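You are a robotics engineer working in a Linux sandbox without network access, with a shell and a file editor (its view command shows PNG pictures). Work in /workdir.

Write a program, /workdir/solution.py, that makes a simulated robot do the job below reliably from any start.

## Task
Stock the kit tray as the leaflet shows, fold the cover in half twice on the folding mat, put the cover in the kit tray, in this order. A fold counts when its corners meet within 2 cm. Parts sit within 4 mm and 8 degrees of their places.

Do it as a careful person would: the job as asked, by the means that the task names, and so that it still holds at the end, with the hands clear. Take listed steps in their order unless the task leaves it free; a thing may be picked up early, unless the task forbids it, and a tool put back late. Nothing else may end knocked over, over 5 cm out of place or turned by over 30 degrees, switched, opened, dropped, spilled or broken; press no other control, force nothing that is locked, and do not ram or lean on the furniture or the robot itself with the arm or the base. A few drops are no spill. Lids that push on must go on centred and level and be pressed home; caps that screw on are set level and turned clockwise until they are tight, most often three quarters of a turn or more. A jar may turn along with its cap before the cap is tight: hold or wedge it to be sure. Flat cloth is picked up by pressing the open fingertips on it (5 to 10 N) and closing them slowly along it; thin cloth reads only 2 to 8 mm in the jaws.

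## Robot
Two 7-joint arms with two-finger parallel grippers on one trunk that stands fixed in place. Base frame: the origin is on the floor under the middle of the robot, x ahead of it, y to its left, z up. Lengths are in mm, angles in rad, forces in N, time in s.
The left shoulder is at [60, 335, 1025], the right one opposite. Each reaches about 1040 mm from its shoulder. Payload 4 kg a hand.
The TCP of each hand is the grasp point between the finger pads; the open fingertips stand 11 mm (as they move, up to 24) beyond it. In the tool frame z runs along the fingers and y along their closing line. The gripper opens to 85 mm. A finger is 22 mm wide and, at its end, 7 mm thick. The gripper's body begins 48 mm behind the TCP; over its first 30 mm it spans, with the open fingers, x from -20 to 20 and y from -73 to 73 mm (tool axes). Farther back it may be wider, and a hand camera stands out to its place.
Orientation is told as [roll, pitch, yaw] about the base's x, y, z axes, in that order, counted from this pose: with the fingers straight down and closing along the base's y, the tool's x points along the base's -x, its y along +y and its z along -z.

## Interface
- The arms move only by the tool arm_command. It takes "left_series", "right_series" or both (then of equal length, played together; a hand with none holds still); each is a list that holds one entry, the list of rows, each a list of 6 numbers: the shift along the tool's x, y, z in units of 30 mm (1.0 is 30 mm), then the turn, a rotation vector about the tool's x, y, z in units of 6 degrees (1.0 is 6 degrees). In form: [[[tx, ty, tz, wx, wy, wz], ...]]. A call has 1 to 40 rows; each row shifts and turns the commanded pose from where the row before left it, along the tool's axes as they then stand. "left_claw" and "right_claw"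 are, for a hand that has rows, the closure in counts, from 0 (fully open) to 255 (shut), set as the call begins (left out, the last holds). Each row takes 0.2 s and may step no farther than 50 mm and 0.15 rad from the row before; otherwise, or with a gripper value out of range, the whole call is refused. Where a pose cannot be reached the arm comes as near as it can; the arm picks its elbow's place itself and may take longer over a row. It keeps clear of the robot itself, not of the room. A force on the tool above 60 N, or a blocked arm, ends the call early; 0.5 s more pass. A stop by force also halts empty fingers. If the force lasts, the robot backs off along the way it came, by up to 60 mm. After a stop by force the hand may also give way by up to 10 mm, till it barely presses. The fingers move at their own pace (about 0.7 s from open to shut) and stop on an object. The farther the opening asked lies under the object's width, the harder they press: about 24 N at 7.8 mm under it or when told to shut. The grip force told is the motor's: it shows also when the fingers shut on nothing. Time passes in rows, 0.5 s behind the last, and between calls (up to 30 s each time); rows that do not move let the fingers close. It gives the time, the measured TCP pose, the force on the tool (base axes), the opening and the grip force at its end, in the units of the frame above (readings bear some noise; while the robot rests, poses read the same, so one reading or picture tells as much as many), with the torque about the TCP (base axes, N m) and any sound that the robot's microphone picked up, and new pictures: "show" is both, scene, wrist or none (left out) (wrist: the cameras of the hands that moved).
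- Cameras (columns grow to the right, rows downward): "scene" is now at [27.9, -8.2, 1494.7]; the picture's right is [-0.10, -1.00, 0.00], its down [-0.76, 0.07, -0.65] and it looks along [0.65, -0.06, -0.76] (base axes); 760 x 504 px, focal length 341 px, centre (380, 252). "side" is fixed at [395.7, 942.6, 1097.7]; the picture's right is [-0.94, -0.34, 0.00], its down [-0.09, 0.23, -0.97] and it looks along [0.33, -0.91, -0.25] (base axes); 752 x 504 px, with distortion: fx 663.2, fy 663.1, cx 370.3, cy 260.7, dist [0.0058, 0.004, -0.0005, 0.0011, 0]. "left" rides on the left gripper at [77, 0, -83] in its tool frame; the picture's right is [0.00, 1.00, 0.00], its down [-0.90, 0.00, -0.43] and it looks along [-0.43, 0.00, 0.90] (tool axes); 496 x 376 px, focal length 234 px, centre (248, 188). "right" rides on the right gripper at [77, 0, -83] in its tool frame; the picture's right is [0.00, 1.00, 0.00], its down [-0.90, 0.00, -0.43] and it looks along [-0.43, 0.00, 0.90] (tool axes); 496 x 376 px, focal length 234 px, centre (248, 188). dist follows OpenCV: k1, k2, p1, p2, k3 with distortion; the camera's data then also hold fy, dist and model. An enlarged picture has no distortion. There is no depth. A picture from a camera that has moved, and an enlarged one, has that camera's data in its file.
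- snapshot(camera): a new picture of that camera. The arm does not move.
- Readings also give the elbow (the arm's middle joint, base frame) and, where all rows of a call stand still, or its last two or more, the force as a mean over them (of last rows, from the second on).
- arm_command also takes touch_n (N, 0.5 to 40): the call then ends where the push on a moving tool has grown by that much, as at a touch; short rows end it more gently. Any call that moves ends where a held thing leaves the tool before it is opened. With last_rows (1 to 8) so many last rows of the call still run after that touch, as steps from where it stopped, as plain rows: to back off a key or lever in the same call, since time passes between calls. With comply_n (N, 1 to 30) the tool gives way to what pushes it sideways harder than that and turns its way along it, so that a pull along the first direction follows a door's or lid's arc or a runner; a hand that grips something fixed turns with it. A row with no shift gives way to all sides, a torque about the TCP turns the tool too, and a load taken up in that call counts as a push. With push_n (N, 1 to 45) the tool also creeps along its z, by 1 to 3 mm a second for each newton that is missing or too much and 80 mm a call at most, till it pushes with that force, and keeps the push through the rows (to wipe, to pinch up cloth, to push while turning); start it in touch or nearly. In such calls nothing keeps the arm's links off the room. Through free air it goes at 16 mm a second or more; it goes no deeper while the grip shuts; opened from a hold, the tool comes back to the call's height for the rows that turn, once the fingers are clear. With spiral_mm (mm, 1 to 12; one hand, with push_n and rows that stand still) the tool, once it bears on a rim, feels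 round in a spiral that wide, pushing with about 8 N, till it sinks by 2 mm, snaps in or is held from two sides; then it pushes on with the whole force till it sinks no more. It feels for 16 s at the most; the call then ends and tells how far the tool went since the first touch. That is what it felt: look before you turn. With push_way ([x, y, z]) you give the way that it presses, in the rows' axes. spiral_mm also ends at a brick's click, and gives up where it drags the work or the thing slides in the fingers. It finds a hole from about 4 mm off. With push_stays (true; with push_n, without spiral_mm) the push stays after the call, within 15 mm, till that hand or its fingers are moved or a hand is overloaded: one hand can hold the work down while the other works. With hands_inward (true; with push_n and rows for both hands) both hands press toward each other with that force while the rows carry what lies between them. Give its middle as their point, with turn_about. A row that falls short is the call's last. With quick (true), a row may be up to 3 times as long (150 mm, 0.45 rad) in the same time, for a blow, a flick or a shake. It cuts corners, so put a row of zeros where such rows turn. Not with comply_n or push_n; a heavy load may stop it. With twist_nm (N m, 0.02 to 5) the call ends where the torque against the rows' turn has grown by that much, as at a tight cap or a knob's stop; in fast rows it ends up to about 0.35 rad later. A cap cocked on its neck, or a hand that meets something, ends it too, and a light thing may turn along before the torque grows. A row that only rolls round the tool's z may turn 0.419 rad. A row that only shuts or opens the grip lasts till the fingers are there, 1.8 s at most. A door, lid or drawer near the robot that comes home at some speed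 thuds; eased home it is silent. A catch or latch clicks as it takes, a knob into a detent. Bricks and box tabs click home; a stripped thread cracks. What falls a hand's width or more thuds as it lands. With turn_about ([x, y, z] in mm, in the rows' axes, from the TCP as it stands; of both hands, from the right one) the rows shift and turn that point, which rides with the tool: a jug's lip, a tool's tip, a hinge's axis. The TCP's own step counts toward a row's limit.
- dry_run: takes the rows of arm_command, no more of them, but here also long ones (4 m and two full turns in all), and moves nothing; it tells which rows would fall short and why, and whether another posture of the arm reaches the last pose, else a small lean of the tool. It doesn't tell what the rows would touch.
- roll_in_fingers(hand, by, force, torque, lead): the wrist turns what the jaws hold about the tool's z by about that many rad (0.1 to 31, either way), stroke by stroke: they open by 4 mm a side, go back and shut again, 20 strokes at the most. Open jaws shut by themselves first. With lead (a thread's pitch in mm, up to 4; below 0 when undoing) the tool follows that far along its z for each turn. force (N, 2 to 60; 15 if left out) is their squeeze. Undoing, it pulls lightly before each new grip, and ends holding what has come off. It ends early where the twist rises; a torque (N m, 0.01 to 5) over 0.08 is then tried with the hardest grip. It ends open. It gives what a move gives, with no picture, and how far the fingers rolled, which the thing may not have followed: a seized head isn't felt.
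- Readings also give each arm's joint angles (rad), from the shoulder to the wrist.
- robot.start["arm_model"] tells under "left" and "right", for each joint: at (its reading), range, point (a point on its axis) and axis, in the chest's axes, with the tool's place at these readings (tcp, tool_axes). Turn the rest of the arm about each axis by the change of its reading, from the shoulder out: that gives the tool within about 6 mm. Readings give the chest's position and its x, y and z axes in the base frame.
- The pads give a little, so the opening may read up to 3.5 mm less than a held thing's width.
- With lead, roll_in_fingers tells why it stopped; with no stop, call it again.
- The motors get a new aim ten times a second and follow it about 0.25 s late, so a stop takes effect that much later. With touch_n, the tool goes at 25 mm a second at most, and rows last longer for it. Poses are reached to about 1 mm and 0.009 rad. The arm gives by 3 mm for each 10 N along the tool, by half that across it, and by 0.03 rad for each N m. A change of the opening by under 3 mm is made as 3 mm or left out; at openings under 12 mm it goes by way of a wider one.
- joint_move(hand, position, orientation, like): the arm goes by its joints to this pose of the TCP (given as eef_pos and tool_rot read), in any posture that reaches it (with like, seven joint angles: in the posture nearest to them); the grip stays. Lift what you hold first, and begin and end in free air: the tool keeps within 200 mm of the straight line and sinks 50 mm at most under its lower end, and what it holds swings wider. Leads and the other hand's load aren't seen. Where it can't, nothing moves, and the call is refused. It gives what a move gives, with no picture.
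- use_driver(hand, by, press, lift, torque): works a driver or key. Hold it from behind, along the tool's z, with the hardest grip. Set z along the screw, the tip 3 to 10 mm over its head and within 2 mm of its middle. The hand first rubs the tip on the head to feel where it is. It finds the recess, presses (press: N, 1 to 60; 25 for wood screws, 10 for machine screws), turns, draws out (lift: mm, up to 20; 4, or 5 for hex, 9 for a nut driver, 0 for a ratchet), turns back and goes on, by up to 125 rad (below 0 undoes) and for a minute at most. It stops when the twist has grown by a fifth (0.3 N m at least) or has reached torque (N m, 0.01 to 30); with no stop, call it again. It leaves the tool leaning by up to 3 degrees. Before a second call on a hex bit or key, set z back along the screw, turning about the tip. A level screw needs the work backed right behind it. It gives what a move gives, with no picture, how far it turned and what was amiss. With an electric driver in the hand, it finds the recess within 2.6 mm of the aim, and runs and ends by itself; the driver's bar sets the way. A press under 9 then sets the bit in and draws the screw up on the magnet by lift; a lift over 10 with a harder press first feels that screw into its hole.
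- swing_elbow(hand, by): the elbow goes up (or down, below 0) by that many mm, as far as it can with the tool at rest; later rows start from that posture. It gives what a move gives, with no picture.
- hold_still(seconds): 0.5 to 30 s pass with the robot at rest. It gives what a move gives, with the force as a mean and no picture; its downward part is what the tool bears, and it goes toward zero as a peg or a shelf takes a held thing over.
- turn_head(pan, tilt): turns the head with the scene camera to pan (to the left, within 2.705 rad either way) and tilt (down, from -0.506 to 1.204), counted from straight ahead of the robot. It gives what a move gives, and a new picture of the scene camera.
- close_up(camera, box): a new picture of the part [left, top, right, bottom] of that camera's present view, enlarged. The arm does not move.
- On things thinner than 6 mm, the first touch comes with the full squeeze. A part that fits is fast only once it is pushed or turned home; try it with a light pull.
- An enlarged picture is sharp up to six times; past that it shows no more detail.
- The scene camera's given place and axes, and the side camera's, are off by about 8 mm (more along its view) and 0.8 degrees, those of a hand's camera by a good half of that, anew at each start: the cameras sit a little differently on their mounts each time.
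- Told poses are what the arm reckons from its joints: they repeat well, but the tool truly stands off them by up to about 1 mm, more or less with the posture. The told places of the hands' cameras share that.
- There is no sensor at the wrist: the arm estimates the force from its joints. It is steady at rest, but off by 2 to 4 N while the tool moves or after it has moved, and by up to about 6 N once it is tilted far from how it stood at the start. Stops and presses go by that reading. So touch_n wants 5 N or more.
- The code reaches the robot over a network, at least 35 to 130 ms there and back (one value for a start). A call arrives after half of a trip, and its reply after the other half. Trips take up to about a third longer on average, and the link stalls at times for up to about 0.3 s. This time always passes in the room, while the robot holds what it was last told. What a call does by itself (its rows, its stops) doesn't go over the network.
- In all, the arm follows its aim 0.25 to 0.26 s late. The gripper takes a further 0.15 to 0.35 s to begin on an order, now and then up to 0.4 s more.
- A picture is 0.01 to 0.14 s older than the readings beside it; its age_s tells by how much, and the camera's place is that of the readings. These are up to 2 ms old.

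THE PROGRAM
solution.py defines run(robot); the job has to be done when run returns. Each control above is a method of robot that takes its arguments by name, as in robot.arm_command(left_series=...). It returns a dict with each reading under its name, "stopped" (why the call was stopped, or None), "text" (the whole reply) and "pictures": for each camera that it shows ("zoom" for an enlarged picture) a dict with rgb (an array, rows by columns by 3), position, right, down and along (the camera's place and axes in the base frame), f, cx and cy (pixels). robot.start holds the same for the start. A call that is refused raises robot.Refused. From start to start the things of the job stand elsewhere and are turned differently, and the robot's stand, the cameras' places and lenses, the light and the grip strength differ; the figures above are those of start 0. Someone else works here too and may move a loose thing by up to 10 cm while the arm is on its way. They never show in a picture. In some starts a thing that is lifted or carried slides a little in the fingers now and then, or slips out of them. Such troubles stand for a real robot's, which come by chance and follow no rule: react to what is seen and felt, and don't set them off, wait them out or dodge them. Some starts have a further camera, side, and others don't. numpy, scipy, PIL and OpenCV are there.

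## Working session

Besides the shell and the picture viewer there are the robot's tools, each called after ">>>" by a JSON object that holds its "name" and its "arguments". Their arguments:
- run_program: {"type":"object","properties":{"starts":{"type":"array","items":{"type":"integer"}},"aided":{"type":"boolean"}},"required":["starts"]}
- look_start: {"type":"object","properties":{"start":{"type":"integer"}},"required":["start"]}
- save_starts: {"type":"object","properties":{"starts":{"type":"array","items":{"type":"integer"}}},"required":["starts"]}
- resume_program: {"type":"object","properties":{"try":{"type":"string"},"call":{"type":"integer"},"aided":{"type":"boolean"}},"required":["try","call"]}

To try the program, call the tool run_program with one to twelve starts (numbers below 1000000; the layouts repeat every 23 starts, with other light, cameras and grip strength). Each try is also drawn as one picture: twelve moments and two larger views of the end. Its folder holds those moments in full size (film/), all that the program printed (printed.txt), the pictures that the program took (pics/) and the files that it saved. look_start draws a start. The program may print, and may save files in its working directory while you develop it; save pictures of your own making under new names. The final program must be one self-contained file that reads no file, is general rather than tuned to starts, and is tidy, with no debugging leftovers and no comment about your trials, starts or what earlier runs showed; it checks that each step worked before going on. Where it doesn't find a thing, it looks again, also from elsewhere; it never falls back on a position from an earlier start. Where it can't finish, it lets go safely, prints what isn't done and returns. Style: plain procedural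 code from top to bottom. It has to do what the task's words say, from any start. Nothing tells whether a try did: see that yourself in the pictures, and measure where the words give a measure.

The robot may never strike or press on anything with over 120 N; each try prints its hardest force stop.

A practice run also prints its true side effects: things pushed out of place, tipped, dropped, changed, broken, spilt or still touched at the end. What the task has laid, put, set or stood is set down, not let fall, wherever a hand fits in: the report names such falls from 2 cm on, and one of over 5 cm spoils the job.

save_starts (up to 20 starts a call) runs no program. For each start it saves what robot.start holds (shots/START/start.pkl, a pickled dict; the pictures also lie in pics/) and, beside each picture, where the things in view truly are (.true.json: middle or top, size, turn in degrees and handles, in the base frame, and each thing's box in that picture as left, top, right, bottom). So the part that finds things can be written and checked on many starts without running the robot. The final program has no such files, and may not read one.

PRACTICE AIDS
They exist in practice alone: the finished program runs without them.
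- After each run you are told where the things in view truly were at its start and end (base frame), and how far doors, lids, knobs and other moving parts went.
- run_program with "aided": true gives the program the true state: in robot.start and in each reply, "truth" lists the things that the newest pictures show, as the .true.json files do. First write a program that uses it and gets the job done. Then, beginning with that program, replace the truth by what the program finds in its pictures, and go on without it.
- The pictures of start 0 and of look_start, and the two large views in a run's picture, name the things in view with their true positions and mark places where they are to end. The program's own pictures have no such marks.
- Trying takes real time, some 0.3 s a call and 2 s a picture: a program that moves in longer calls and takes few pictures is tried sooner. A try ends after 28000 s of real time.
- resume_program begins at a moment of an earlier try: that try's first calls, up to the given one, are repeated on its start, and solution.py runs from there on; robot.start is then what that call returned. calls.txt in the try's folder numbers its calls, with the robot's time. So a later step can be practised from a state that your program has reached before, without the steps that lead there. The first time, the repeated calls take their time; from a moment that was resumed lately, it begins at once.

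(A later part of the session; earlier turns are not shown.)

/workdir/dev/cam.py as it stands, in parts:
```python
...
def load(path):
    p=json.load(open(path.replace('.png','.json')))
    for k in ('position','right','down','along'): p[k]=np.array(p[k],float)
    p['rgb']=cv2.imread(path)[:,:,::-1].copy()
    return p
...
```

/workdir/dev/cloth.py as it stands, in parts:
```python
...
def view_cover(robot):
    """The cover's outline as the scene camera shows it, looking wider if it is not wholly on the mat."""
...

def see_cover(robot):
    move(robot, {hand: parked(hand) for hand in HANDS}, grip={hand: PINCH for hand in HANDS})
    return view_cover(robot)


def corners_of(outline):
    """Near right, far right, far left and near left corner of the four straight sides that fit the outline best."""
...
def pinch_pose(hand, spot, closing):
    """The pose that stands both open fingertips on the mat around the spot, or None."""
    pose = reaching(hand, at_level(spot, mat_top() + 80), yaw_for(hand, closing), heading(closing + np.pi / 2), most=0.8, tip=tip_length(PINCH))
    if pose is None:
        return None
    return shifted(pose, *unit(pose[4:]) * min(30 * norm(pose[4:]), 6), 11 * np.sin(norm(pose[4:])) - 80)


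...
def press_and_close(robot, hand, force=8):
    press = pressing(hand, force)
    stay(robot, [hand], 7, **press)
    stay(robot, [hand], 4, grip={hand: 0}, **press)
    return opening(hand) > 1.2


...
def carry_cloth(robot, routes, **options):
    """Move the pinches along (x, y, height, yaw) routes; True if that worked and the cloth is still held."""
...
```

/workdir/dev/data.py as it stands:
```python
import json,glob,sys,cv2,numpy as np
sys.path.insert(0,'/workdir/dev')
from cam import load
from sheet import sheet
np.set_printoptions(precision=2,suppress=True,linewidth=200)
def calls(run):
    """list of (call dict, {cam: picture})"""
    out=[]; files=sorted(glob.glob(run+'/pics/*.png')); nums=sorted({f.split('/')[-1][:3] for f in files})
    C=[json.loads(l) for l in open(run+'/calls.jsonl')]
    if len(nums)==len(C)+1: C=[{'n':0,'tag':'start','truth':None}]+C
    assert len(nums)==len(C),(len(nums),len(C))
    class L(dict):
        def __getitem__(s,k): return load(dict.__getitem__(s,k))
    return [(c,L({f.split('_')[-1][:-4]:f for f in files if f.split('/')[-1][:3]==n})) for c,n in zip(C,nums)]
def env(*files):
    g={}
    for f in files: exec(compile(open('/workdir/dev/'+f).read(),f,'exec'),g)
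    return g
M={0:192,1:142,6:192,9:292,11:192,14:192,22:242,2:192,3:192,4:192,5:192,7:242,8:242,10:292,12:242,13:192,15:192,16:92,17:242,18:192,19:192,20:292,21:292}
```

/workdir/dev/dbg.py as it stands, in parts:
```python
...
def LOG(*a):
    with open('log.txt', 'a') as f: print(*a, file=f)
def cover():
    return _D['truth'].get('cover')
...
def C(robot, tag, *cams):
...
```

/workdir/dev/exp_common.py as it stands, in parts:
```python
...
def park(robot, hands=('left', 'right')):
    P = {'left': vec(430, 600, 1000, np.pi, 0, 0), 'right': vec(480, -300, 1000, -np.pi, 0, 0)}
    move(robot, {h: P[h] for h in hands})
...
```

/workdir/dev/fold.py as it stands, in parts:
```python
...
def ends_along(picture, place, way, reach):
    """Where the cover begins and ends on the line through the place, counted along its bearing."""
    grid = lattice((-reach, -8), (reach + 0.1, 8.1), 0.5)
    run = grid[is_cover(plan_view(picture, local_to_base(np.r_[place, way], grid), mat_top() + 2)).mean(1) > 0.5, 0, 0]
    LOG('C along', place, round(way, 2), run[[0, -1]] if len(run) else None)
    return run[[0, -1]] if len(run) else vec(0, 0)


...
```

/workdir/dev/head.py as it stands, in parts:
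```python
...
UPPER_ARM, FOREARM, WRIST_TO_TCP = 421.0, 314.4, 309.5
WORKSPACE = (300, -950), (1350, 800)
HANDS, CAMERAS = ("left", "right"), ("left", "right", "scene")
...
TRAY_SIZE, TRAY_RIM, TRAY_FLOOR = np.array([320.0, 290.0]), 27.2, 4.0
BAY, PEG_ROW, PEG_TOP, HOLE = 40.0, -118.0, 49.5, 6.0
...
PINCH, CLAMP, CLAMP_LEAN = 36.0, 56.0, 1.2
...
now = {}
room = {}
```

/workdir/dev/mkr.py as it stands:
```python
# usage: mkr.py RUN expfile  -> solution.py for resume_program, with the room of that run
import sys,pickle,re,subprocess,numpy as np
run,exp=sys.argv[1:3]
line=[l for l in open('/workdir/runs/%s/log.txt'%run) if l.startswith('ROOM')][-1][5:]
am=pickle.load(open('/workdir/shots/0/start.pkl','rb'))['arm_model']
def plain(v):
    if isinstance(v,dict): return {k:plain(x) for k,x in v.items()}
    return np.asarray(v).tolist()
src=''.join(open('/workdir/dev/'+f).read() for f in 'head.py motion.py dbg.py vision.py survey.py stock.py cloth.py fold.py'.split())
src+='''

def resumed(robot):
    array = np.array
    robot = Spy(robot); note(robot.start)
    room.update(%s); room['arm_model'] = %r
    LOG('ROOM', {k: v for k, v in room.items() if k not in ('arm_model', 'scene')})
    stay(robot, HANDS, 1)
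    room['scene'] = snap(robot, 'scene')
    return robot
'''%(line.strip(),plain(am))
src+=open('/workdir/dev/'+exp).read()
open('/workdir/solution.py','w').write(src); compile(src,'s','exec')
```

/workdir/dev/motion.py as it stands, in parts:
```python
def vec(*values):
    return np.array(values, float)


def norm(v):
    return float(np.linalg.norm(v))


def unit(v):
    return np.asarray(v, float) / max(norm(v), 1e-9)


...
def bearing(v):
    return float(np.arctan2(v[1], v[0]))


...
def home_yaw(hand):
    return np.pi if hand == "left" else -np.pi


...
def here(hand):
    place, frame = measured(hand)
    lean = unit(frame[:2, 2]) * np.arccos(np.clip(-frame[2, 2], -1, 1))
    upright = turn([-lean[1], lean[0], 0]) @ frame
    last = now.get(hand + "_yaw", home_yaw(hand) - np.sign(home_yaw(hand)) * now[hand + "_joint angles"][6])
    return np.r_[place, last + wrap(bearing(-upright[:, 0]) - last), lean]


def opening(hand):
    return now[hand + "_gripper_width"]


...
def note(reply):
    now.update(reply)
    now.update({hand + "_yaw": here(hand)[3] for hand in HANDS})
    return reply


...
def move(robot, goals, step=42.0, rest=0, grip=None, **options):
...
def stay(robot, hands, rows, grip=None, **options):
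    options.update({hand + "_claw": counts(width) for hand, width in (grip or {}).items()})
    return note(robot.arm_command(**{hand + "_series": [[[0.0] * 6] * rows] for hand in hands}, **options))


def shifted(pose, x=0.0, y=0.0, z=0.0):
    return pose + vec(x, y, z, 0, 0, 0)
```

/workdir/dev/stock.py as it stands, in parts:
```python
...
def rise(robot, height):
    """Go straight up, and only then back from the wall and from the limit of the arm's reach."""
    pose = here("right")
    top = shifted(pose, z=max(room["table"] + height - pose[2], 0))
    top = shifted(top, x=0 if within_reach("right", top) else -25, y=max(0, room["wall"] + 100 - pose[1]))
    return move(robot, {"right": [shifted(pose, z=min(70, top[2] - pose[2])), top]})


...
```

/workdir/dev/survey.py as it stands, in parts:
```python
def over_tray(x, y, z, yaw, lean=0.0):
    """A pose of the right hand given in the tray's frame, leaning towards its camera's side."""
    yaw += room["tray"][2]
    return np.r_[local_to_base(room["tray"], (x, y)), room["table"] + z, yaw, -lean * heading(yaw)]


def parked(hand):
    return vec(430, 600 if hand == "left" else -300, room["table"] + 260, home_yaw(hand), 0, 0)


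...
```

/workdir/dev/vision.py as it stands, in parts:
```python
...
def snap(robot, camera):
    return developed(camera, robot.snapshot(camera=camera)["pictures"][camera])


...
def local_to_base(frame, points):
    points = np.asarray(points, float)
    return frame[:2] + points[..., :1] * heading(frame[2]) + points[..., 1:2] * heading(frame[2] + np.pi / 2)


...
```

```bash
cd /workdir; cat dev/stock.py; cat dev/sl.sh dev/sp.sh dev/t_pick.py
```

```text
def hand_points(pose, width):
    """Points on the outside of the fingers, the wrist and the hand camera."""
    tip, half = tip_length(width), width / 2
    knuckle = np.clip(half + 35, 64, 73)
    points = [(x, half + y, z) for z in np.arange(tip, tip - 38, -6) for x in (-11, 0, 11) for y in (0, 4, 7.5)]
    points += [(x, half + 13.5, z) for z in np.arange(tip - 6, tip - 38, -6) for x in (-8, 0, 8)]
    points += [(a * x, y, z) for z in (tip - 39, -35, -48, -78) for a in (-1, 0, 1)
               for x, y in ((20, half + 2), (20, half + 18), (14, min(knuckle, half + 34 - z - 25)))]
    points += [(x, -y, z) for x, y, z in points]
    points += [(*radius * heading(angle), z) for z, radius in ((-80, 38), (-115, 40), (-150, 47), (-200, 47), (-310, 52))
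               for angle in np.arange(0, 6.2, 0.4)]
    points += [(x, y, z) for x in (60, 80, 98) for y in (-16, 0, 16) for z in (-60, -105)]
    return pose[:3] + np.array(points) @ axes(pose).T


def gap_to(points, kind, frame, foot=0.0):
    width, height, _ = PARTS[kind]
    if kind == "box":
        beside = outside(frame, vec(width, BOX_LENGTH), points)
    else:
        beside = np.linalg.norm(points[:, :2] - frame[:2], axis=1) - width / 2
    return np.maximum(beside, points[:, 2] - room["table"] - foot - height).min()


def clearance(pose, width, others):
    """The least gap between the hand and the wall, the table, the tray, its kit and the other parts."""
    points = hand_points(pose, width)
    beside = (np.abs(base_to_local(room["tray"], points)[:, None] - TRAY_BLOCKS[:, :2]) - TRAY_BLOCKS[:, 2:4]).max(-1)
    gaps = [np.maximum(beside, points[:, 2:] - room["table"] - TRAY_BLOCKS[:, 4]).min(),
            points[:, 1].min() - room["wall"], points[:, 2].min() - room["table"] + 3]
    gaps += [gap_to(points, kind, place_in_tray(y), TRAY_FLOOR + foot) for kind, y, foot in room["stocked"]]
    return min(gaps + [gap_to(points, *part) for part in others])


def place_in_tray(y):
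    return np.r_[local_to_base(room["tray"], (PEG_ROW, y)), room["tray"][2] + np.pi / 2]


def grasp_pose(kind, place, foot, yaw, lean, width):
    """The pose whose fingertips hold a part that stands on this level."""
    height = PARTS[kind][2] + tip_length(width) * np.cos(lean) + 5 * abs(lean)
    return np.r_[place[:2], foot + height, yaw, -lean * heading(yaw)]


def plan_grasp(kind, frame, others, near):
    """Yaw, lean, width across the jaws and opening of the best grasp: clear, upright and near the given yaw."""
    if kind == "box":
        ways = [(wrap(frame[2], np.pi / 2) - quarter * np.pi / 2) for quarter in range(5)]
        ways = [(yaw, BOX_LENGTH if abs(np.cos(yaw - frame[2])) > 0.5 else PARTS[kind][0]) for yaw in ways]
    else:
        ways = [(yaw, PARTS[kind][0]) for yaw in -np.pi / 12 * np.arange(2, 21)]
    best = (np.inf, None)
    for lean in (0, 0.1, -0.1, 0.2, -0.2, 0.3, 0.45, 0.6):
        for (yaw, width), spare in ((way, spare) for way in ways if -5.4 < way[0] < -0.1 for spare in (18, 10)):
            cost = 25 * abs(lean) + abs(yaw - near) - 0.2 * spare + 12 * (width == BOX_LENGTH)
            pose, jaws = grasp_pose(kind, frame, room["table"], yaw, lean, width), min(width + spare, 85)
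            if cost < best[0] and within_reach("right", shifted(pose, z=70)):
                cost += 2 * max(7 - clearance(pose, jaws, others), 0)
                best = min(best, (cost, (yaw, lean, width, jaws)), key=lambda entry: entry[0])
    return best[1]


def placing_yaw(kind, y, foot, lean):
    width, floor = PARTS[kind][0], room["table"] + TRAY_FLOOR + foot
    yaws = room["tray"][2] - (vec(np.pi) if kind == "box" else np.arange(0.6, 5.3, 0.05))
    return max(yaws, key=lambda yaw: min(clearance(grasp_pose(kind, place_in_tray(y), floor, yaw, lean, width), width + 7,
                                                   room["parts"]), 5) - 0.4 * abs(yaw + 2.3))


def check_tray(robot, yaw):
    """Measure the tray with the hand turned as it will be when placing, so that the camera's error cancels."""
    pose = over_tray(*(vec(-50, 0) + 50 * heading(yaw)), 160, yaw, 0.3)
    if not move(robot, {"right": pose}, rest=2, grip={"right": 85}):
        return False
    tray = fit_rim([snap(robot, "right")], room["tray"], TRAY_SIZE, room["table"] + TRAY_RIM, True)
    LOG('tray', room["tray"], tray)
    if tray is not None:
        room["tray"] = tray
    return tray is not None


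def spot_part(picture, kind, frame, radius):
    """The part's frame if the picture shows it within this distance of where it is expected."""
    level = room["table"] + PARTS[kind][1]
    if kind == "box":
        found = find_box([picture], level)
    else:
        grid = lattice(frame[:2] - 50, frame[:2] + 50, 2.0)
        scores = round_scores(picture, kind, grid, level) * (np.linalg.norm(grid - frame[:2], axis=-1) < radius)
        hole = hole_in(picture, at_level(grid[peak(scores)], level)) if scores.max() > 0.25 else None
        found = None if hole is None else np.r_[hole[0][:2], 0]
    return found if found is not None and norm(found[:2] - frame[:2]) < radius else None


def rise(robot, height):
    """Go straight up, and only then back from the wall and from the limit of the arm's reach."""
    pose = here("right")
    top = shifted(pose, z=max(room["table"] + height - pose[2], 0))
    top = shifted(top, x=0 if within_reach("right", top) else -25, y=max(0, room["wall"] + 100 - pose[1]))
    return move(robot, {"right": [shifted(pose, z=min(70, top[2] - pose[2])), top]})


def approach(robot, pose, jaws):
    """Bring the open hand to 70 mm over a grasp; it turns only where it is well clear of the wall."""
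    high = shifted(pose, y=max(0, room["wall"] + 150 - pose[1]), z=110)
    return move(robot, {"right": [shifted(high, x=0 if within_reach("right", high) else -25), shifted(pose, z=70)]},
                rest=2, grip={"right": jaws})


def close_on(robot, pose, width, jaws):
    move(robot, {"right": pose}, step=10, touch_n=8)
    if now["stopped"]:
        return False
    stay(robot, ["right"], 4, grip={"right": 0})
    if abs(opening("right") - width) < 6:
        return True
    stay(robot, ["right"], 3, grip={"right": jaws})
    return False


def pick_part(robot, part, yaw, lean, width, jaws):
    """Grip a part that stands on the table, looking twice on the way down in case it has been moved."""
    kind, frame = part
    top = room["table"] + PARTS[kind][1]
    if not approach(robot, grasp_pose(kind, frame, room["table"], yaw, lean, width), jaws):
        return False
    for radius in (10, 5):
        found = spot_part(snap(robot, "right"), kind, frame, radius)
        LOG('spot', found)
        if found is None:
            return False
        yaw += wrap(found[2] - frame[2], np.pi)
        frame, pose = found, grasp_pose(kind, found, room["table"], yaw, lean, width)
        if radius == 10:
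            move(robot, {"right": shifted(pose, z=top + 10 + tip_length(jaws) - pose[2])}, rest=2)
    if not close_on(robot, pose, width, jaws):
        return False
    room["parts"] = [other for other in room["parts"] if other is not part]
    place, tool = measured("right")
    room["held"] = dict(kind=kind, width=width, lean=lean, top=tool.T @ (at_level(frame, top) - place), hole=None,
                        axes=tool.T @ turn(UP * (here("right")[3] + np.pi / 2 * (width != BOX_LENGTH))))
    check_hold(robot)
    return True


def check_hold(robot):
    """Measure where the held part's top is in the tool's axes; False if the part is gone or askew."""
    held = room["held"]
    if abs(opening("right") - held["width"]) > 6:
        return False
    place, tool = measured("right")
    top, lie, picture = place + tool @ held["top"], tool @ held["axes"], snap(robot, "right")
    if held["kind"] == "box":
        outline = red_outline(picture)
        if outline is None:
            return False
        fit = least_squares(lambda s: box_misses(picture, outline, top + tool @ s[:3], turn(tool[:, 1] * s[3]) @ lie),
                            np.zeros(4), loss="soft_l1", x_scale=[1, 1, 1, 0.03])
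        LOG('hold box', held["top"], fit.x, np.percentile(np.abs(fit.fun), 80))
        held["top"] = held["top"] + fit.x[:3]
        return abs(fit.x[3]) < 0.12
    picture = zoom_on(robot, "right", picture, top + lattice((-22, -22), (23, 23), 44) @ lie[:, :2].T)
    hole = hole_in(picture, top, 12, lie)
    if hole is None:
        LOG('hold none')
        return False
    held["hole"] = held["hole"] or hole[1:]
    scale, squeeze = held["hole"][0] / hole[1], hole[2] / hole[1] * held["hole"][0] / held["hole"][1]
    LOG('hold', held["top"], 'level', tool.T @ (hole[0] - place), 'scale %.3f squeeze %.3f' % (scale, squeeze), np.array(hole[1:]))
    if norm(hole[0] - top) > 1 or abs(scale - 1) > 0.02:
        top = picture["position"] + (hole[0] - picture["position"]) * scale
    else:
        top = hole[0]
    held["top"] = tool.T @ (top - place)
    return abs(squeeze - 1) < 0.1


def holding_at(place, foot, yaw):
    """The pose that puts the held part's foot on this level over the place."""
    held = room["held"]
    pose = np.r_[place[:2], foot + PARTS[held["kind"]][1], yaw, -held["lean"] * heading(yaw)]
    pose[:3] -= axes(pose) @ held["top"]
    return pose


def carry_to(robot, place, yaw):
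    """Carry the held part over the place, no higher than it takes to clear what stands on the way."""
    start, turned = here("right"), here("right")[3]
    way = np.linspace(start[:2], place[:2], 20)
    things = [(frame, PARTS[kind][1]) for kind, frame in room["parts"]]
    things += [(place_in_tray(y), TRAY_FLOOR + foot + PARTS[kind][1]) for kind, y, foot in room["stocked"]]
    tops = [top for frame, top in things if np.linalg.norm(way - frame[:2], axis=1).min() < 80]
    foot = room["table"] + max(tops + [PEG_TOP]) + 9
    origin = start[:3] + axes(start) @ room["held"]["top"]
    route = [holding_at(origin, foot, turned), holding_at(place, foot, yaw)]
    if start[1] < room["wall"] + 130:
        route.insert(1, holding_at(vec(origin[0], room["wall"] + 130), foot, turned))
    return move(robot, {"right": route}, step=28, rest=1)


def let_go(robot):
    stay(robot, ["right"], 3, grip={"right": min(opening("right") + 6.5, 85)})
    room["held"] = None
    rise(robot, 140)


def set_down(robot):
    """Stand the held part on a free spot beside the tray."""
    def merit(spot, yaw):
        pose = holding_at(spot, room["table"], yaw)
        space = min([norm(spot - frame[:2]) for _, frame in room["parts"]] + [110])
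        return (space / 5 + min(clearance(pose, room["held"]["width"] + 8, room["parts"]), 12) * 2 - abs(yaw - here("right")[3])
                - norm(spot - here("right")[:2]) / 60 - 100 * (not within_reach("right", shifted(pose, z=70))))

    spots = local_to_base(room["tray"], [(-225, y) for y in range(-160, 240, 30)] + [(x, 215) for x in (-160, -120)])
    spot, yaw = max(((spot, yaw) for spot in spots for yaw in -np.pi / 4 * np.arange(1, 7)), key=lambda option: merit(*option))
    if carry_to(robot, spot, yaw) and move(robot, {"right": holding_at(spot, room["table"] + 25, yaw)}):
        move(robot, {"right": holding_at(spot, room["table"] - 8, yaw)}, step=4, touch_n=6)
    let_go(robot)


def seat_part(robot, y, foot, yaw):
    """Carry the held part to its place in the tray and slide it home. True if it got there."""
    place, floor = place_in_tray(y), room["table"] + TRAY_FLOOR + foot
    entry = room["table"] + (TRAY_RIM if room["held"]["kind"] == "box" else PEG_TOP)
    if not (carry_to(robot, place, yaw) and check_hold(robot)):
        return False
    picture, level = snap(robot, "right"), room["table"] + TRAY_RIM
    marks = rim_points(picture, room["tray"], TRAY_SIZE, level, 12, True)
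    LOG('rim', len(marks), np.median(rim_misses(picture, marks, room["tray"], TRAY_SIZE, level)) if len(marks) else None)
    seat = holding_at(place, floor, yaw)
    if not move(robot, {"right": holding_at(place, entry + 4, yaw)}, step=20, rest=1):
        return False
    move(robot, {"right": shifted(seat, z=-6)}, step=5, touch_n=7)
    if here("right")[2] > seat[2] + 5:
        stay(robot, ["right"], 3, push_n=10, spiral_mm=5, push_way=(axes(seat).T @ -UP).tolist())
    LOG('seated', here("right") - seat)
    return here("right")[2] < seat[2] + 5


def stock_part(robot, kind, y, foot):
    near = placing_yaw(kind, y, foot, 0)
    plans = [(part, plan_grasp(*part, [other for other in room["parts"] if other is not part], near))
             for part in room["parts"] if part[0] == kind]
    plans = sorted(((part, plan) for part, plan in plans if plan is not None), key=lambda entry: abs(entry[1][1]))
    if not plans:
        return False
    part, plan = plans[0]
    LOG('plan', part, np.array(plan))
    if not (check_tray(robot, placing_yaw(kind, y, foot, plan[1])) and pick_part(robot, part, *plan)):
        return False
    return plan[2] != BOX_LENGTH and seat_part(robot, y, foot, placing_yaw(kind, y, foot, plan[1]))


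def stock_tray(robot):
    for kind, y, foot in KIT:
        for attempt in range(6):
            TAG(kind, y, foot, attempt)
            if stock_part(robot, kind, y, foot):
                let_go(robot)
                room["stocked"].append((kind, y, foot))
                break
            stay(robot, ["right"], 2)
            if room["held"] and opening("right") > 15:
                set_down(robot)
            room["held"] = None
            rise(robot, 150)
            look_again(robot, 300 - 50 * (attempt % 2))
        else:
            raise RuntimeError("the %s could not be put into the tray" % kind)


def begin(robot):
    note(robot.start)
    room.update(arm_model=robot.start["arm_model"], wall=-560.0, stocked=[], held=None,
                error={camera: np.zeros(6) for camera in CAMERAS}, gain={camera: np.ones(3) for camera in CAMERAS})
#!/bin/bash
sed -E 's/ arm_c//; s/, /,/g; s/-?0\.0,/0,/g; s/\.0([],])/\1/g; s/ e-?[0-9]+//g; s/  +/ /g; s/(left|right)_claw/c/g' /workdir/runs/$1/log.txt | grep -v -e close -e ^ROOM -e "stops so far" | cut -c1-${W:-130}
for d in /workdir/runs/$1_*; do r=$(basename $d); echo; echo "--- $r"; W=250 /workdir/dev/sl.sh $r | sed -n '/== spread 0/,$p' | grep -E "^(quad|width|no reach|edge.*None| !|C (${2:-flat}))" | grep -v 'changed by as much' | sed -E 's/array//g; s/\.[0-9]+( ?[],])/\1/g; s/width ([0-9]+).*/w\1/; s/^quad .*ragged ([0-9]+).*/r\1/; s/#([0-9]+) [0-9.]+ [0-9.]+/#\1/' | cut -c1-130 | awk '/^C/{print; next}{printf "%s ", $0}'; done; echo
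# usage: t_pick.py cols scale run:n:cam ...
from data import *
F=[];L=[];cache={}
for a in sys.argv[3:]:
    r,ns,cam=a.split(':')
    if r not in cache: cache[r]={c['n']:(c,p) for c,p in calls('/workdir/runs/'+r)}
    lo,hi=(map(int,ns.split('-')) if '-' in ns else (int(ns),int(ns)))
    for n in range(lo,hi+1):
        if n in cache[r]:
            c,p=cache[r][n]
            for k in p:
                if k[0] in cam: F.append(dict.__getitem__(p,k)); L.append('%s #%d %s %s'%(r[9:],n,k[0],c['tag']))
F=[cv2.imread(f) for f in F]; F=[cv2.resize(f,(500,int(500*f.shape[0]/f.shape[1])),interpolation=cv2.INTER_AREA) for f in F]
print(len(F)); sheet(F,'/tmp/a.png',int(sys.argv[1]),float(sys.argv[2]),labels=L)
```

```bash
cd /workdir; for d in runs/038_*; do echo "--- $d"; grep -E "^C delta" $d/log.txt | sed 's/C delta //' | tr '\n' ';' | sed 's/;(/\n(/g'; echo; done; for d in runs/036_* runs/032_*; do echo "--- $d"; grep -E "^C (packet|gathered|low|in|end)" $d/log.txt | cut -c1-150; done
```

```text
--- runs/038_start27
(58, 3.5, 0, 9) w36.5 d-6 gap 18;gathered w4.8 d-7 gap 19;dragged w3.2 d-23 gap 34
(44, 3.5, 0, 9) w36.0 d-22 gap 33;gathered w10.0 d-26 gap 36;dragged w9.5 d-28 gap 35
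(58, 3.5, 7, 9) w36.5 d-28 gap 36;gathered w3.5 d-28 gap 35;dragged w3.5 d-32 gap 43;end w36.5 d-32 gap 43;
--- runs/038_start28
(58, 3.5, 7, 9) w36.5 d4 gap 17;gathered w2.9 d3 gap 16;dragged w2.9 d-10 gap 34
(52, 2.5, 0, 16) w35.9 d-10 gap 34;gathered w6.8 d-18 gap 43;dragged w7.2 d-26 gap 53
(58, 3.5, 0, 9) w35.9 d-26 gap 53;gathered w7.2 d-31 gap 58;dragged w4.8 d-40 gap 67;end w35.5 d-39 gap 66;
--- runs/038_start29
(52, 2.5, 0, 16) w36.4 d-5 gap 28;gathered w4.3 d-14 gap 30;dragged w4.3 d-14 gap 29
(58, 3.5, 0, 9) w36.4 d-13 gap 29;gathered w4.3 d-16 gap 32;dragged w4.3 d-14 gap 31
(44, 3.5, 0, 9) w36.4 d-14 gap 31;gathered w6.5 d-14 gap 30;dragged w3.6 d-20 gap 46;end w36.4 d-19 gap 44;
--- runs/038_start32
(44, 3.5, 0, 9) w36.3 d2 gap 8;gathered w10.3 d2 gap 8;dragged w9.9 d-6 gap 19
(58, 3.5, 7, 9) w36.1 d-6 gap 18;gathered w15.6 d-9 gap 20;dragged w6.8 d-9 gap 20
(52, 2.5, 0, 16) w35.6 d-10 gap 20;gathered w4.0 d-13 gap 25;dragged w4.0 d-16 gap 31;end w36.1 d-15 gap 30;
--- runs/038_start34
(58, 3.5, 0, 9) w36.4 d8 gap 13;gathered w3.6 d2 gap 12;dragged w3.2 d-18 gap 31
(44, 3.5, 0, 9) w36.4 d-18 gap 30;gathered w6.8 d-19 gap 32;dragged w3.6 d-23 gap 38
(58, 3.5, 7, 9) w36.4 d-23 gap 38;gathered w6.5 d-20 gap 34;dragged w3.2 d-38 gap 58;end w36.4 d-39 gap 59;
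--- runs/038_start39
(58, 3.5, 7, 9) w36.0 d10 gap 19;gathered w8.0 d7 gap 17;dragged w3.6 d-18 gap 26
(52, 2.5, 0, 16) w36.4 d-16 gap 25;gathered w12.8 d-18 gap 29;dragged w10.4 d-28 gap 38
(58, 3.5, 0, 9) w36.4 d-27 gap 38;gathered w5.2 d-32 gap 45;dragged w3.6 d-52 gap 84;end w36.4 d-53 gap 84;
--- runs/038_start43
(52, 2.5, 0, 16) w36.8 d-7 gap 32;gathered w10.8 d-6 gap 33;dragged w4.4 d-14 gap 40
(58, 3.5, 0, 9) w36.4 d-14 gap 39;gathered w8.1 d-13 gap 40;dragged w4.8 d-16 gap 43
(44, 3.5, 0, 9) w36.0 d-14 gap 42;gathered w4.8 d-18 gap 46;dragged w4.0 d-24 gap 54;end w36.0 d-22 gap 53;
--- runs/038_start47
(58, 3.5, 0, 9) w36.0 d1 gap 11;gathered w4.4 d-2 gap 16;dragged w3.6 d-10 gap 21
(44, 3.5, 0, 9) w35.6 d-10 gap 21;gathered w8.1 d-10 gap 21;dragged w7.5 d-26 gap 38
(58, 3.5, 7, 9) w35.6 d-26 gap 37;gathered w3.6 d-30 gap 44;dragged w3.2 d-59 gap 97;end w36.0 d-59 gap 97;
--- runs/036_start26
--- runs/036_start27
--- runs/036_start28
--- runs/036_start29
C packet #312 36.0 36.4 [[690, 173, 746], [683, 157, 745], [681, 161, 743], [686, 155, 750]] [4, 6, 10, 15, 17, 18]
C gathered #322 36.0 7.2 [[691, 172, 747], [683, 156, 745], [681, 161, 743], [688, 153, 751]] [5, 8, 13, 15, 18, 19]
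C low #324 36.0 6.8 [[696, 132, 747], [686, 122, 745], [683, 128, 743], [693, 113, 752]] [7, 13, 14, 14, 19, 20]
C in #326 36.0 6.8 [[731, -272, 751], [722, -278, 747], [720, -271, 745], [728, -291, 753]] [7, 11, 12, 15, 19, 22]
C end #333 36.0 85.1 [[731, -272, 751], [722, -278, 747], [720, -271, 745], [728, -291, 753]] [7, 11, 12, 15, 19, 22]
--- runs/036_start30
C packet #317 36.4 36.4 [[697, 223, 750], [691, 212, 743], [700, 226, 743], [700, 224, 745]] [2, 5, 8, 14, 15, 16]
C gathered #327 36.4 3.9 [[698, 218, 750], [691, 212, 743], [700, 225, 743], [700, 222, 745]] [3, 6, 10, 11, 13, 15]
C low #329 36.4 3.6 [[707, 178, 750], [698, 177, 743], [708, 190, 743], [708, 187, 745]] [3, 10, 11, 13, 14, 16]
C in #331 36.4 3.6 [[734, -223, 752], [727, -218, 745], [735, -213, 746], [738, -215, 748]] [4, 9, 9, 11, 11, 11]
C end #336 36.4 85.3 [[734, -222, 752], [727, -218, 745], [735, -213, 746], [738, -214, 748]] [3, 9, 9, 10, 10, 12]
--- runs/036_start32
--- runs/036_start34
C packet #275 36.0 36.4 [[711, 152, 750], [698, 162, 762], [687, 146, 773], [707, 163, 744]] [13, 20, 20, 22, 33, 39]
C gathered #285 36.0 7.1 [[711, 152, 750], [698, 162, 762], [687, 146, 773], [707, 163, 744]] [13, 20, 20, 22, 33, 39]
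C low #287 36.0 6.5 [[707, 108, 750], [693, 111, 763], [682, 96, 772], [703, 122, 745]] [15, 19, 20, 23, 35, 42]
C in #289 36.0 6.5 [[732, -290, 753], [718, -290, 766], [708, -303, 775], [731, -274, 750]] [16, 18, 19, 26, 35, 44]
C end #294 36.0 85.2 [[732, -290, 753], [717, -289, 766], [708, -303, 775], [731, -274, 750]] [16, 18, 19, 26, 35, 44]
--- runs/036_start35
--- runs/036_start39
--- runs/036_start43
--- runs/036_start44
--- runs/036_start47
C packet #259 36.0 36.4 [[689, 115, 745], [698, 116, 760], [697, 128, 747], [690, 110, 746]] [5, 15, 17, 17, 17, 19]
C gathered #269 36.0 4.4 [[689, 114, 745], [697, 115, 760], [696, 127, 747], [689, 109, 746]] [5, 14, 17, 17, 17, 19]
C low #271 36.0 3.2 [[688, 83, 746], [695, 69, 761], [694, 87, 751], [689, 78, 747]] [5, 8, 11, 17, 20, 21]
C in #273 36.0 3.2 [[718, -307, 748], [723, -333, 763], [722, -313, 754], [718, -318, 750]] [7, 9, 11, 20, 21, 30]
C end #280 36.0 84.8 [[718, -307, 748], [723, -331, 762], [722, -312, 753], [717, -318, 750]] [8, 8, 11, 18, 21, 28]
--- runs/032_start1
--- runs/032_start10
C packet #383 36.0 36.4 [[692, 272, 748], [691, 266, 744], [699, 275, 748], [693, 274, 747]] [2, 6, 7, 7, 8, 12]
C gathered #394 36.0 9.6 [[691, 270, 747], [691, 266, 743], [699, 275, 747], [692, 273, 747]] [3, 5, 7, 8, 9, 12]
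C end #410 36.0 85.2 [[711, -173, 747], [719, -153, 754], [724, -155, 754], [717, -159, 758]] [5, 7, 9, 18, 22, 23]
--- runs/032_start13
C packet #230 36.0 36.4 [[674, 129, 743], [676, 128, 744], [683, 142, 744], [677, 121, 751]] [2, 9, 11, 15, 15, 22]
C end #243 36.0 85.3 [[674, 129, 743], [676, 128, 744], [683, 142, 744], [677, 121, 751]] [2, 9, 11, 15, 15, 22]
--- runs/032_start16
--- runs/032_start17
C packet #277 36.3 36.3 [[696, 219, 746], [692, 221, 749], [690, 221, 751], [693, 214, 743]] [2, 5, 6, 8, 9, 11]
--- runs/032_start2
C packet #237 36.0 36.5 [[700, 165, 759], [694, 160, 750], [693, 162, 752], [708, 168, 756]] [3, 9, 10, 11, 16, 17]
C gathered #247 36.0 3.5 [[700, 164, 759], [694, 160, 750], [693, 161, 752], [708, 167, 756]] [2, 9, 10, 11, 16, 16]
C end #265 36.0 85.3 [[714, -279, 756], [721, -263, 754], [718, -262, 757], [734, -264, 761]] [4, 14, 16, 17, 17, 25]
--- runs/032_start20
C packet #275 35.8 35.5 [[707, 260, 743], [686, 231, 745], [698, 254, 754], [694, 244, 745]] [14, 15, 15, 20, 27, 35]
C end #289 35.8 85.1 [[707, 260, 743], [686, 230, 746], [697, 247, 755], [693, 240, 747]] [11, 12, 20, 22, 24, 36]
--- runs/032_start8
C packet #217 36.0 36.4 [[692, 217, 752], [695, 210, 743], [699, 218, 743], [696, 217, 744]] [3, 7, 8, 8, 11, 11]
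C end #223 36.0 85.0 [[692, 217, 752], [695, 210, 743], [699, 218, 743], [696, 217, 744]] [3, 7, 8, 8, 11, 11]
```

```bash
cd /workdir
cat > dev/x19.py <<'E'


def REL(tag):
    o = np.array(cover()['own_corners'])
    LOG('C rel', tag, 'w%.1f' % opening('right'), o.mean(0).astype(int).tolist(), np.round(o - o.mean(0)).astype(int).tolist(), 'gap %.0f' % np.linalg.norm(o[:, None] - o, axis=-1).max())


def pinch_fold(robot, corners, inset, force):
    outward = unit(corners[:2].mean(0) - corners[2:].mean(0))
    along, fold = bearing(outward) + np.pi / 2, vec(corners[:, 0].mean(), corners[:2, 1].mean())
    for change in np.arange(0, 0.8, 0.05):
        pose = pinch_pose("right", fold - inset * outward, along - change)
        if pose is not None and norm(pose[4:]) < 0.55:
            break
    LOG('C pose', pose, change)
    move(robot, {"right": shifted(pose, z=90)}, rest=2, grip={"right": PINCH})
    off = ends_along(snap(robot, "right"), fold, bearing(outward), 40)[1]
    pose = shifted(pose, *outward * off)
    move(robot, {"right": [shifted(pose, z=30), shifted(pose, z=10)]})
    return press_and_close(robot, "right", force)


def run(robot):
    robot = resumed(robot)
    corners = corners_of(see_cover(robot)); C(robot, 'packet'); REL('start')
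    pinch_fold(robot, corners, 9, 8)
    C(robot, 'gathered', 'right'); REL('pinched')
    rim, start = TRAY_SIZE[1] / 2, here("right")
    yaw = start[3]
    route = [(*local_to_base(room["tray"], (BAY - 4, y)), height, yaw)
             for y, height in ((rim + 50, 42), (rim - 30, 42), (rim - 110, 25), (-62, 16), (-82, 14))]
    move(robot, {"right": [shifted(start, z=12), shifted(start, y=-50, z=12)]}, step=8)
    C(robot, 'low', 't', 'right'); REL('low')
    carry_cloth(robot, {"right": route}, step=15)
    C(robot, 'in', 't', 'right'); REL('in')
    stay(robot, ["right"], 3, grip={"right": 26})
    rise(robot, 150)
    move(robot, {'right': over_tray(-120, 0, 300, -np.pi, 0.3)}, rest=2, grip={'right': 85})
    C(robot, 'end', 'right'); REL('end')
E
python dev/mkr.py 038_start34 x19.py
```

```text
(no output)
```

>>> {"name": "resume_program", "arguments": {"try": "038_start34", "call": 133, "aided": true}}

```text
start 34: the program ran to its end; ended at 292 s after 26 calls; force stops 0; side effects: none; picture: runs/039_start34/film.png
truly, at the start (base frame, mm): thread spool middle [510.0, -126.0, 773.0], turned -164.0 degrees; webbing coil middle [669.0, -123.0, 752.0], turned 0.0 degrees; piping reel middle [588.0, -147.0, 752.0], turned -96.0 degrees; webbing coil middle [564.0, -449.0, 752.0], turned 155.0 degrees; piping reel middle [559.0, -267.0, 752.0], turned -110.0 degrees; tack box middle [578.0, -564.0, 762.0], turned -10.0 degrees; cover middle [675.0, 274.0, 764.0], its own corners [[758.0, 306.0, 743.0], [704.0, 183.0, 743.0], [708.0, 241.0, 784.0], [574.0, 354.0, 743.0]], 23% lying open; folding mat top [718.0, 192.0, 742.0], turned -90.0 degrees; kit tray top [818.0, -348.0, 744.0], turned -90.0 degrees; kit tray middle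 [778.0, -348.0, 765.0], turned -90.0 degrees
truly, at the end (base frame, mm): thread spool middle [510.0, -126.0, 773.0], turned -164.0 degrees; webbing coil middle [669.0, -123.0, 752.0], turned 0.0 degrees; piping reel middle [588.0, -147.0, 752.0], turned -96.0 degrees; webbing coil middle [564.0, -449.0, 752.0], turned 155.0 degrees; piping reel middle [559.0, -267.0, 752.0], turned -110.0 degrees; tack box middle [578.0, -564.0, 762.0], turned -10.0 degrees; cover middle [780.0, 71.0, 746.0], its own corners [[699.0, 172.0, 746.0], [689.0, 164.0, 743.0], [690.0, 163.0, 745.0], [700.0, 171.0, 745.0]], 26% lying open; folding mat top [718.0, 192.0, 742.0], turned -90.0 degrees; kit tray top [818.0, -348.0, 744.0], turned -90.0 degrees; kit tray middle [778.0, -348.0, 765.0], turned -90.0 degrees
```

```bash
cd /workdir; ls runs | tail -2; d=$(ls -d runs/* | tail -1); grep -E "^C (rel|pose|along)|!" $d/log.txt | cut -c1-200
```

```text
038_start47
039_start34
C rel start w36.4 [694, 167, 744] [[4, 4, 1], [-6, -4, -2], [-4, -4, 0], [6, 4, 0]] gap 13
C pose [780.87 -28.58 768.89  -1.7    0.07   0.52] 0.15000000000000002
   ! right hand out of reach, approached as far as the arm can: row 10 (row 10: joint 7 at its end (1 is at the shoulder); short by 24.0 mm and 0.087 rad)
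C along [781.78 -32.07] -1.55 [-40.   0.]
   ! right hand out of reach, approached as far as the arm can: row 1
   ! right hand out of reach, approached as far as the arm can: row 1 (row 1: joint 7 at its end (1 is at the shoulder); short by 34.0 mm and 0.105 rad)
C rel pinched w0.0 [694, 167, 744] [[4, 4, 1], [-6, -4, -2], [-4, -4, 0], [6, 4, 0]] gap 13
   ! right hand out of reach, approached as far as the arm can: row 1
   ! right hand out of reach, approached as far as the arm can: row 4 (row 4: joint 7 at its end (1 is at the shoulder); short by 5.0 mm and 0.0 rad)
C rel low w0.0 [694, 167, 744] [[4, 4, 1], [-6, -4, -2], [-4, -4, 0], [6, 4, 0]] gap 13
   ! right hand out of reach, approached as far as the arm can: row 1
   ! right hand out of reach, approached as far as the arm can: row 1 (row 1: joint 7 at its end (1 is at the shoulder); short by 13.0 mm and 0.017 rad)
C rel in w0.0 [694, 167, 744] [[4, 4, 1], [-6, -4, -2], [-4, -4, 0], [6, 4, 0]] gap 13
   ! right hand out of reach, approached as far as the arm can: row 1
   ! right hand out of reach, approached as far as the arm can: row 1
C rel end w85.2 [694, 167, 744] [[4, 4, 1], [-6, -4, -2], [-4, -4, 0], [6, 4, 0]] gap 13
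```

```bash
cd /workdir; python - <<'E'
import json,pickle,numpy as np
am=pickle.load(open('shots/0/start.pkl','rb'))['arm_model']
print(am['right']['range'])
for r in ('039_start34','038_start34'):
  for l in open('runs/%s/calls.jsonl'%r):
    c=json.loads(l); n=c['now']
    if r[2]=='9' or c['n']>75: print(r,c['n'],c['tag'],n['right_joint angles'],n['right_eef_pos'],np.round(n['right_tool_rot'],2),round(n.get('right_yaw',0),2))
E
W=200 dev/sl.sh 039_start34 | head -20
```

```text
[[-3.05433, 3.05433], [-2.19911, 2.19911], [-3.05433, 3.05433], [0.03491, 2.53073], [-3.05433, 3.05433], [-2.04204, 2.04204], [-3.05433, 3.05433]]
039_start34 2 None [-0.775, 0.433, -1.208, 1.761, -2.712, -1.25, 2.59] [428.4, -298.3, 1002.1] [0.   0.   3.14] -3.15
039_start34 4 None [-0.789, 0.457, -1.239, 1.758, -2.684, -1.26, 2.576] [430.5, -300.1, 1001.7] [ 0.    0.   -3.14] -3.14
039_start34 5 None [-0.789, 0.457, -1.239, 1.758, -2.684, -1.26, 2.576] [430.5, -300.1, 1001.7] [ 0.    0.   -3.14] -3.14
039_start34 7 None [-0.234, 1.531, -2.112, 1.178, -1.552, -1.803, 3.063] [645.9, -133.1, 913.1] [-0.17  0.27 -2.28] -2.25
039_start34 12 None [-0.248, 1.569, -2.087, 1.213, -1.538, -1.77, 3.06] [645.6, -132.9, 888.1] [-0.17  0.27 -2.28] -2.25
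039_start34 15 None [-0.262, 1.548, -2.086, 1.203, -1.564, -1.777, 3.061] [645.4, -141.3, 899.0] [-0.18  0.27 -2.29] -2.26
039_start34 16 None [-0.262, 1.548, -2.086, 1.203, -1.564, -1.777, 3.061] [645.4, -141.3, 899.0] [-0.18  0.27 -2.29] -2.26
039_start34 19 None [-0.262, 1.548, -2.084, 1.197, -1.562, -1.777, 3.065] [646.5, -142.3, 898.2] [-0.18  0.27 -2.29] -2.26
039_start34 20 None [-0.262, 1.548, -2.084, 1.197, -1.562, -1.777, 3.065] [646.5, -142.3, 898.2] [-0.18  0.27 -2.29] -2.26
039_start34 26 None [-0.6, 1.136, -1.881, 1.258, -1.698, -1.758, 2.405] [656.3, -349.4, 1041.2] [0.   0.3  3.14] -3.14
038_start34 85 spread 3 [-0.194, 0.216, -0.332, 1.785, 0.075, 1.148, -0.161] [429.0, -299.0, 999.3] [-0.    0.    3.14] -3.14
038_start34 86 spread 3 [-0.194, 0.216, -0.332, 1.785, 0.075, 1.148, -0.161] [429.0, -299.0, 999.3] [-0.    0.    3.14] -3.14
038_start34 88 fold 1 [0.454, 1.271, 0.059, 0.026, -0.056, 1.843, -2.023] [693.9, -20.6, 923.9] [-0.    0.    1.57] -4.71
038_start34 89 fold 1 [0.454, 1.271, 0.059, 0.026, -0.056, 1.843, -2.023] [693.9, -20.6, 923.9] [-0.    0.    1.57] -4.71
038_start34 102 fold 1 [-0.141, 0.216, -0.264, 1.768, 0.059, 1.169, -0.14] [431.1, -300.4, 1003.0] [-0.   -0.   -3.14] -3.14
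038_start34 103 fold 1 [-0.141, 0.216, -0.264, 1.768, 0.059, 1.169, -0.14] [431.1, -300.4, 1003.0] [-0.   -0.   -3.14] -3.14
038_start34 104 fold 1 [-0.141, 0.216, -0.264, 1.768, 0.059, 1.169, -0.14] [431.1, -300.4, 1003.0] [-0.   -0.   -3.14] -3.14
038_start34 106 fold 2 [-0.141, 0.216, -0.264, 1.768, 0.059, 1.168, -0.14] [431.0, -300.6, 1002.8] [-0.   -0.   -3.14] -3.14
038_start34 117 fold 2 [1.26, 1.253, -0.131, 1.463, 1.7, 1.232, -1.101] [469.3, 186.1, 761.1] [ 1.2   0.01 -1.57] -1.58
038_start34 120 fold 2 [-0.155, 1.663, -1.285, 1.812, 2.78, 0.131, 0.487] [437.3, 192.9, 822.6] [1.25 0.   0.  ] -0.0
038_start34 123 fold 2 [0.154, 1.545, -0.637, 0.803, 2.258, -0.819, -0.92] [676.5, 193.8, 769.8] [ 0.37  1.23 -1.18] -1.45
038_start34 126 fold 2 [0.827, 1.395, -0.3, 1.093, -1.08, -1.114, 0.887] [700.5, 171.0, 768.4] [ 0.35  1.23 -2.77] -3.02
038_start34 128 fold 2 [0.606, 1.237, -0.202, 1.686, -0.75, -1.208, 0.428] [698.7, -12.8, 768.0] [ 0.35  1.23 -2.77] -3.02
038_start34 132 fold 2 [-0.773, 0.436, -1.206, 1.758, -2.712, -1.251, 2.594] [429.4, -299.0, 1002.2] [ 0.   -0.    3.14] -3.15
038_start34 133 fold 2 [-0.773, 0.436, -1.206, 1.758, -2.712, -1.251, 2.594] [429.4, -299.0, 1002.2] [ 0.   -0.    3.14] -3.15
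038_start34 135 stow (58, 3.5, 0, 9) [0.351, 1.281, -0.801, 0.389, -2.238, -1.367, 2.527] [771.4, -7.2, 858.5] [-0.    0.26 -3.11] -3.11
038_start34 143 stow (58, 3.5, 0, 9) [0.227, 1.358, -0.874, 0.62, -2.224, -1.058, 2.449] [778.4, 9.8, 769.1] [-0.17  0.27  3.14] -3.12
038_start34 145 stow (58, 3.5, 0, 9) [0.037, 1.293, -0.904, 0.85, -2.204, -0.991, 2.45] [773.8, -72.3, 771.8] [-0.17  0.26  3.14] -3.12
038_start34 149 stow (58, 3.5, 0, 9) [-0.829, 0.494, -1.312, 1.761, -2.646, -1.272, 2.546] [430.7, -301.7, 1002.0] [-0.01  0.   -3.14] -3.13
038_start34 150 stow (58, 3.5, 0, 9) [-0.829, 0.494, -1.312, 1.761, -2.646, -1.272, 2.546] [430.7, -301.7, 1002.0] [-0.01  0.   -3.14] -3.13
038_start34 152 stow (44, 3.5, 0, 9) [0.271, 1.316, -0.887, 0.291, -2.224, -1.501, 2.69] [773.7, -74.9, 854.7] [ 0.    0.15 -3.1 ] -3.1
038_start34 160 stow (44, 3.5, 0, 9) [0.113, 1.375, -0.97, 0.592, -2.238, -1.189, 2.606] [776.4, -60.3, 769.7] [-0.17  0.17 -3.11] -3.09
038_start34 162 stow (44, 3.5, 0, 9) [-0.068, 1.328, -1.004, 0.773, -2.225, -1.148, 2.637] [772.3, -140.3, 775.5] [-0.17  0.17 -3.11] -3.09
038_start34 166 stow (44, 3.5, 0, 9) [-0.822, 0.531, -1.356, 1.759, -2.601, -1.3, 2.478] [430.6, -299.6, 1000.0] [0.   0.   3.14] -3.14
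038_start34 167 stow (44, 3.5, 0, 9) [-0.822, 0.531, -1.356, 1.759, -2.601, -1.3, 2.478] [430.6, -299.6, 1000.0] [0.   0.   3.14] -3.14
038_start34 169 stow (58, 3.5, 7, 9) [0.136, 1.3, -0.983, 0.354, -2.19, -1.573, 2.885] [765.2, -147.0, 859.0] [ 0.    0.07 -2.97] -2.97
038_start34 177 stow (58, 3.5, 7, 9) [0.047, 1.417, -1.07, 0.496, -2.227, -1.367, 2.857] [763.5, -117.8, 767.5] [-0.17  0.07 -2.97] -2.97
038_start34 179 stow (58, 3.5, 7, 9) [-0.105, 1.384, -1.101, 0.618, -2.22, -1.363, 2.911] [759.6, -189.3, 776.9] [-0.17  0.06 -2.96] -2.96
038_start34 183 stow (58, 3.5, 7, 9) [-0.846, 0.593, -1.452, 1.765, -2.532, -1.342, 2.403] [430.2, -300.4, 1001.0] [0.   0.   3.14] -3.14
038_start34 184 stow (58, 3.5, 7, 9) [-0.846, 0.593, -1.452, 1.765, -2.532, -1.342, 2.403] [430.2, -300.4, 1001.0] [0.   0.   3.14] -3.14
#1 270.7 1 |l [428.9,598.9,1002.4] r[0,0,-3.14] F[-1.7,-1,-0.2] w36.0 |r [428.4,-298.3,1002.1] r[0,0,3.14] F[0.7,-0.4,1.6] w36.4
 cover [[699,172,746],[689,164,743],[690,163,745],[700,171,745]] 0.26 766.0
#3 271.5 1 c=147 c=147 |l [429.8,600.1,1001.3] r[0,-0.01,-3.14] F[0.2,-1.2,0] w36.0 |r [430.5,-300.1,1001.7] r[0,0,-3.14] F[1.1,-1.2,0.6] w36.4
C packet #5 36.0 36.4 [[699,172,746],[689,164,743],[690,163,745],[700,171,745]] [1,2,12,12,13,13]
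C rel start w36.4 [694,167,744] [[4,4,1],[-6,-4,-2],[-4,-4,0],[6,4,0]] gap 13
C pose [780.87 -28.58 768.89 -1.7 0.07 0.52] 0.15000000000000002
#6 275.2 17 c=147 |r [645.9,-133.1,913.1] r[-0.17,0.27,-2.28] F[-0.3,-0.8,1.8] w36.4
 ! right hand out of reach,approached as far as the arm can: row 10 (row 10: joint 7 at its end (1 is at the shoulder); short by 24.0 mm and 0.087 rad)
C along [781.78 -32.07] -1.55 [-40. 0.]
#8 276.1 swing hand=right by=300 |r [645.9,-133.2,913.2] r[-0.17,0.27,-2.28] F[-0.3,-0.9,1.8] w36.4
 ! right hand out of reach,approached as far as the arm can: row 1
#9 276.9 7 |r [645.9,-133.2,913.2] r[-0.17,0.27,-2.28] F[-0.2,-0.8,1.7] w36.4
 ! right hand out of reach,approached as far as the arm can: row 1 (row 1: joint 7 at its end (1 is at the shoulder); short by 34.0 mm and 0.105 rad)
#10 278.8 7 push_n=9.7 |r [646.1,-132.5,897.9] r[-0.17,0.27,-2.28] F[1.2,-0.9,1.5] w36.4
#11 280.8 4 push_n=9.7 c=255 |r [645.6,-132.9,888.1] r[-0.17,0.27,-2.28] F[0.8,-1.8,-0.6] w0.0
C gathered #12 36.0 0.0 [[699,172,746],[689,164,743],[690,163,745],[700,171,745]] [1,2,12,12,13,13]
C rel pinched w0.0 [694,167,744] [[4,4,1],[-6,-4,-2],[-4,-4,0],[6,4,0]] gap 13
#13 281.9 swing hand=right by=300 |r [645.9,-133.1,888.5] r[-0.17,0.27,-2.28] F[0.4,-2.5,-0.5] w0.0
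 ! right hand out of reach,approached as far as the arm can: row 1
#14 283.2 9 |r [645.4,-141.3,899] r[-0.18,0.27,-2.29] F[0.5,-1.4,1.2] w0.0
```

```bash
cd /workdir
python - <<'E'
import re
s=open('dev/cloth.py').read()
s=s.replace('''def see_cover(robot):
    move(robot, {hand: parked(hand) for hand in HANDS}, grip={hand: PINCH for hand in HANDS})
    return view_cover(robot)
''','''def park(robot):
    """Take both hands out of the scene camera's view, and unwind a wrist that has flipped over."""
    arrived = move(robot, {hand: parked(hand) for hand in HANDS}, grip={hand: PINCH for hand in HANDS})
    for hand in HANDS:
        if now[hand + "_joint angles"][5] < 0 or not arrived:
            note(robot.joint_move(hand=hand, position=parked(hand)[:3].tolist(), orientation=[0, 0, np.pi], like=EASY_JOINTS))
            now[hand + "_yaw"] = home_yaw(hand)


def see_cover(robot):
    park(robot)
    return view_cover(robot)
''')
open('dev/cloth.py','w').write(s)
s=open('dev/head.py').read()
s=s.replace('WORKSPACE =','EASY_JOINTS = [0.0, 0.25, 0.0, 1.75, 0.0, 1.15, 0.0]\nWORKSPACE =')
open('dev/head.py','w').write(s)
E
python dev/mkr.py 038_start34 x19.py
```

```text
(no output)
```

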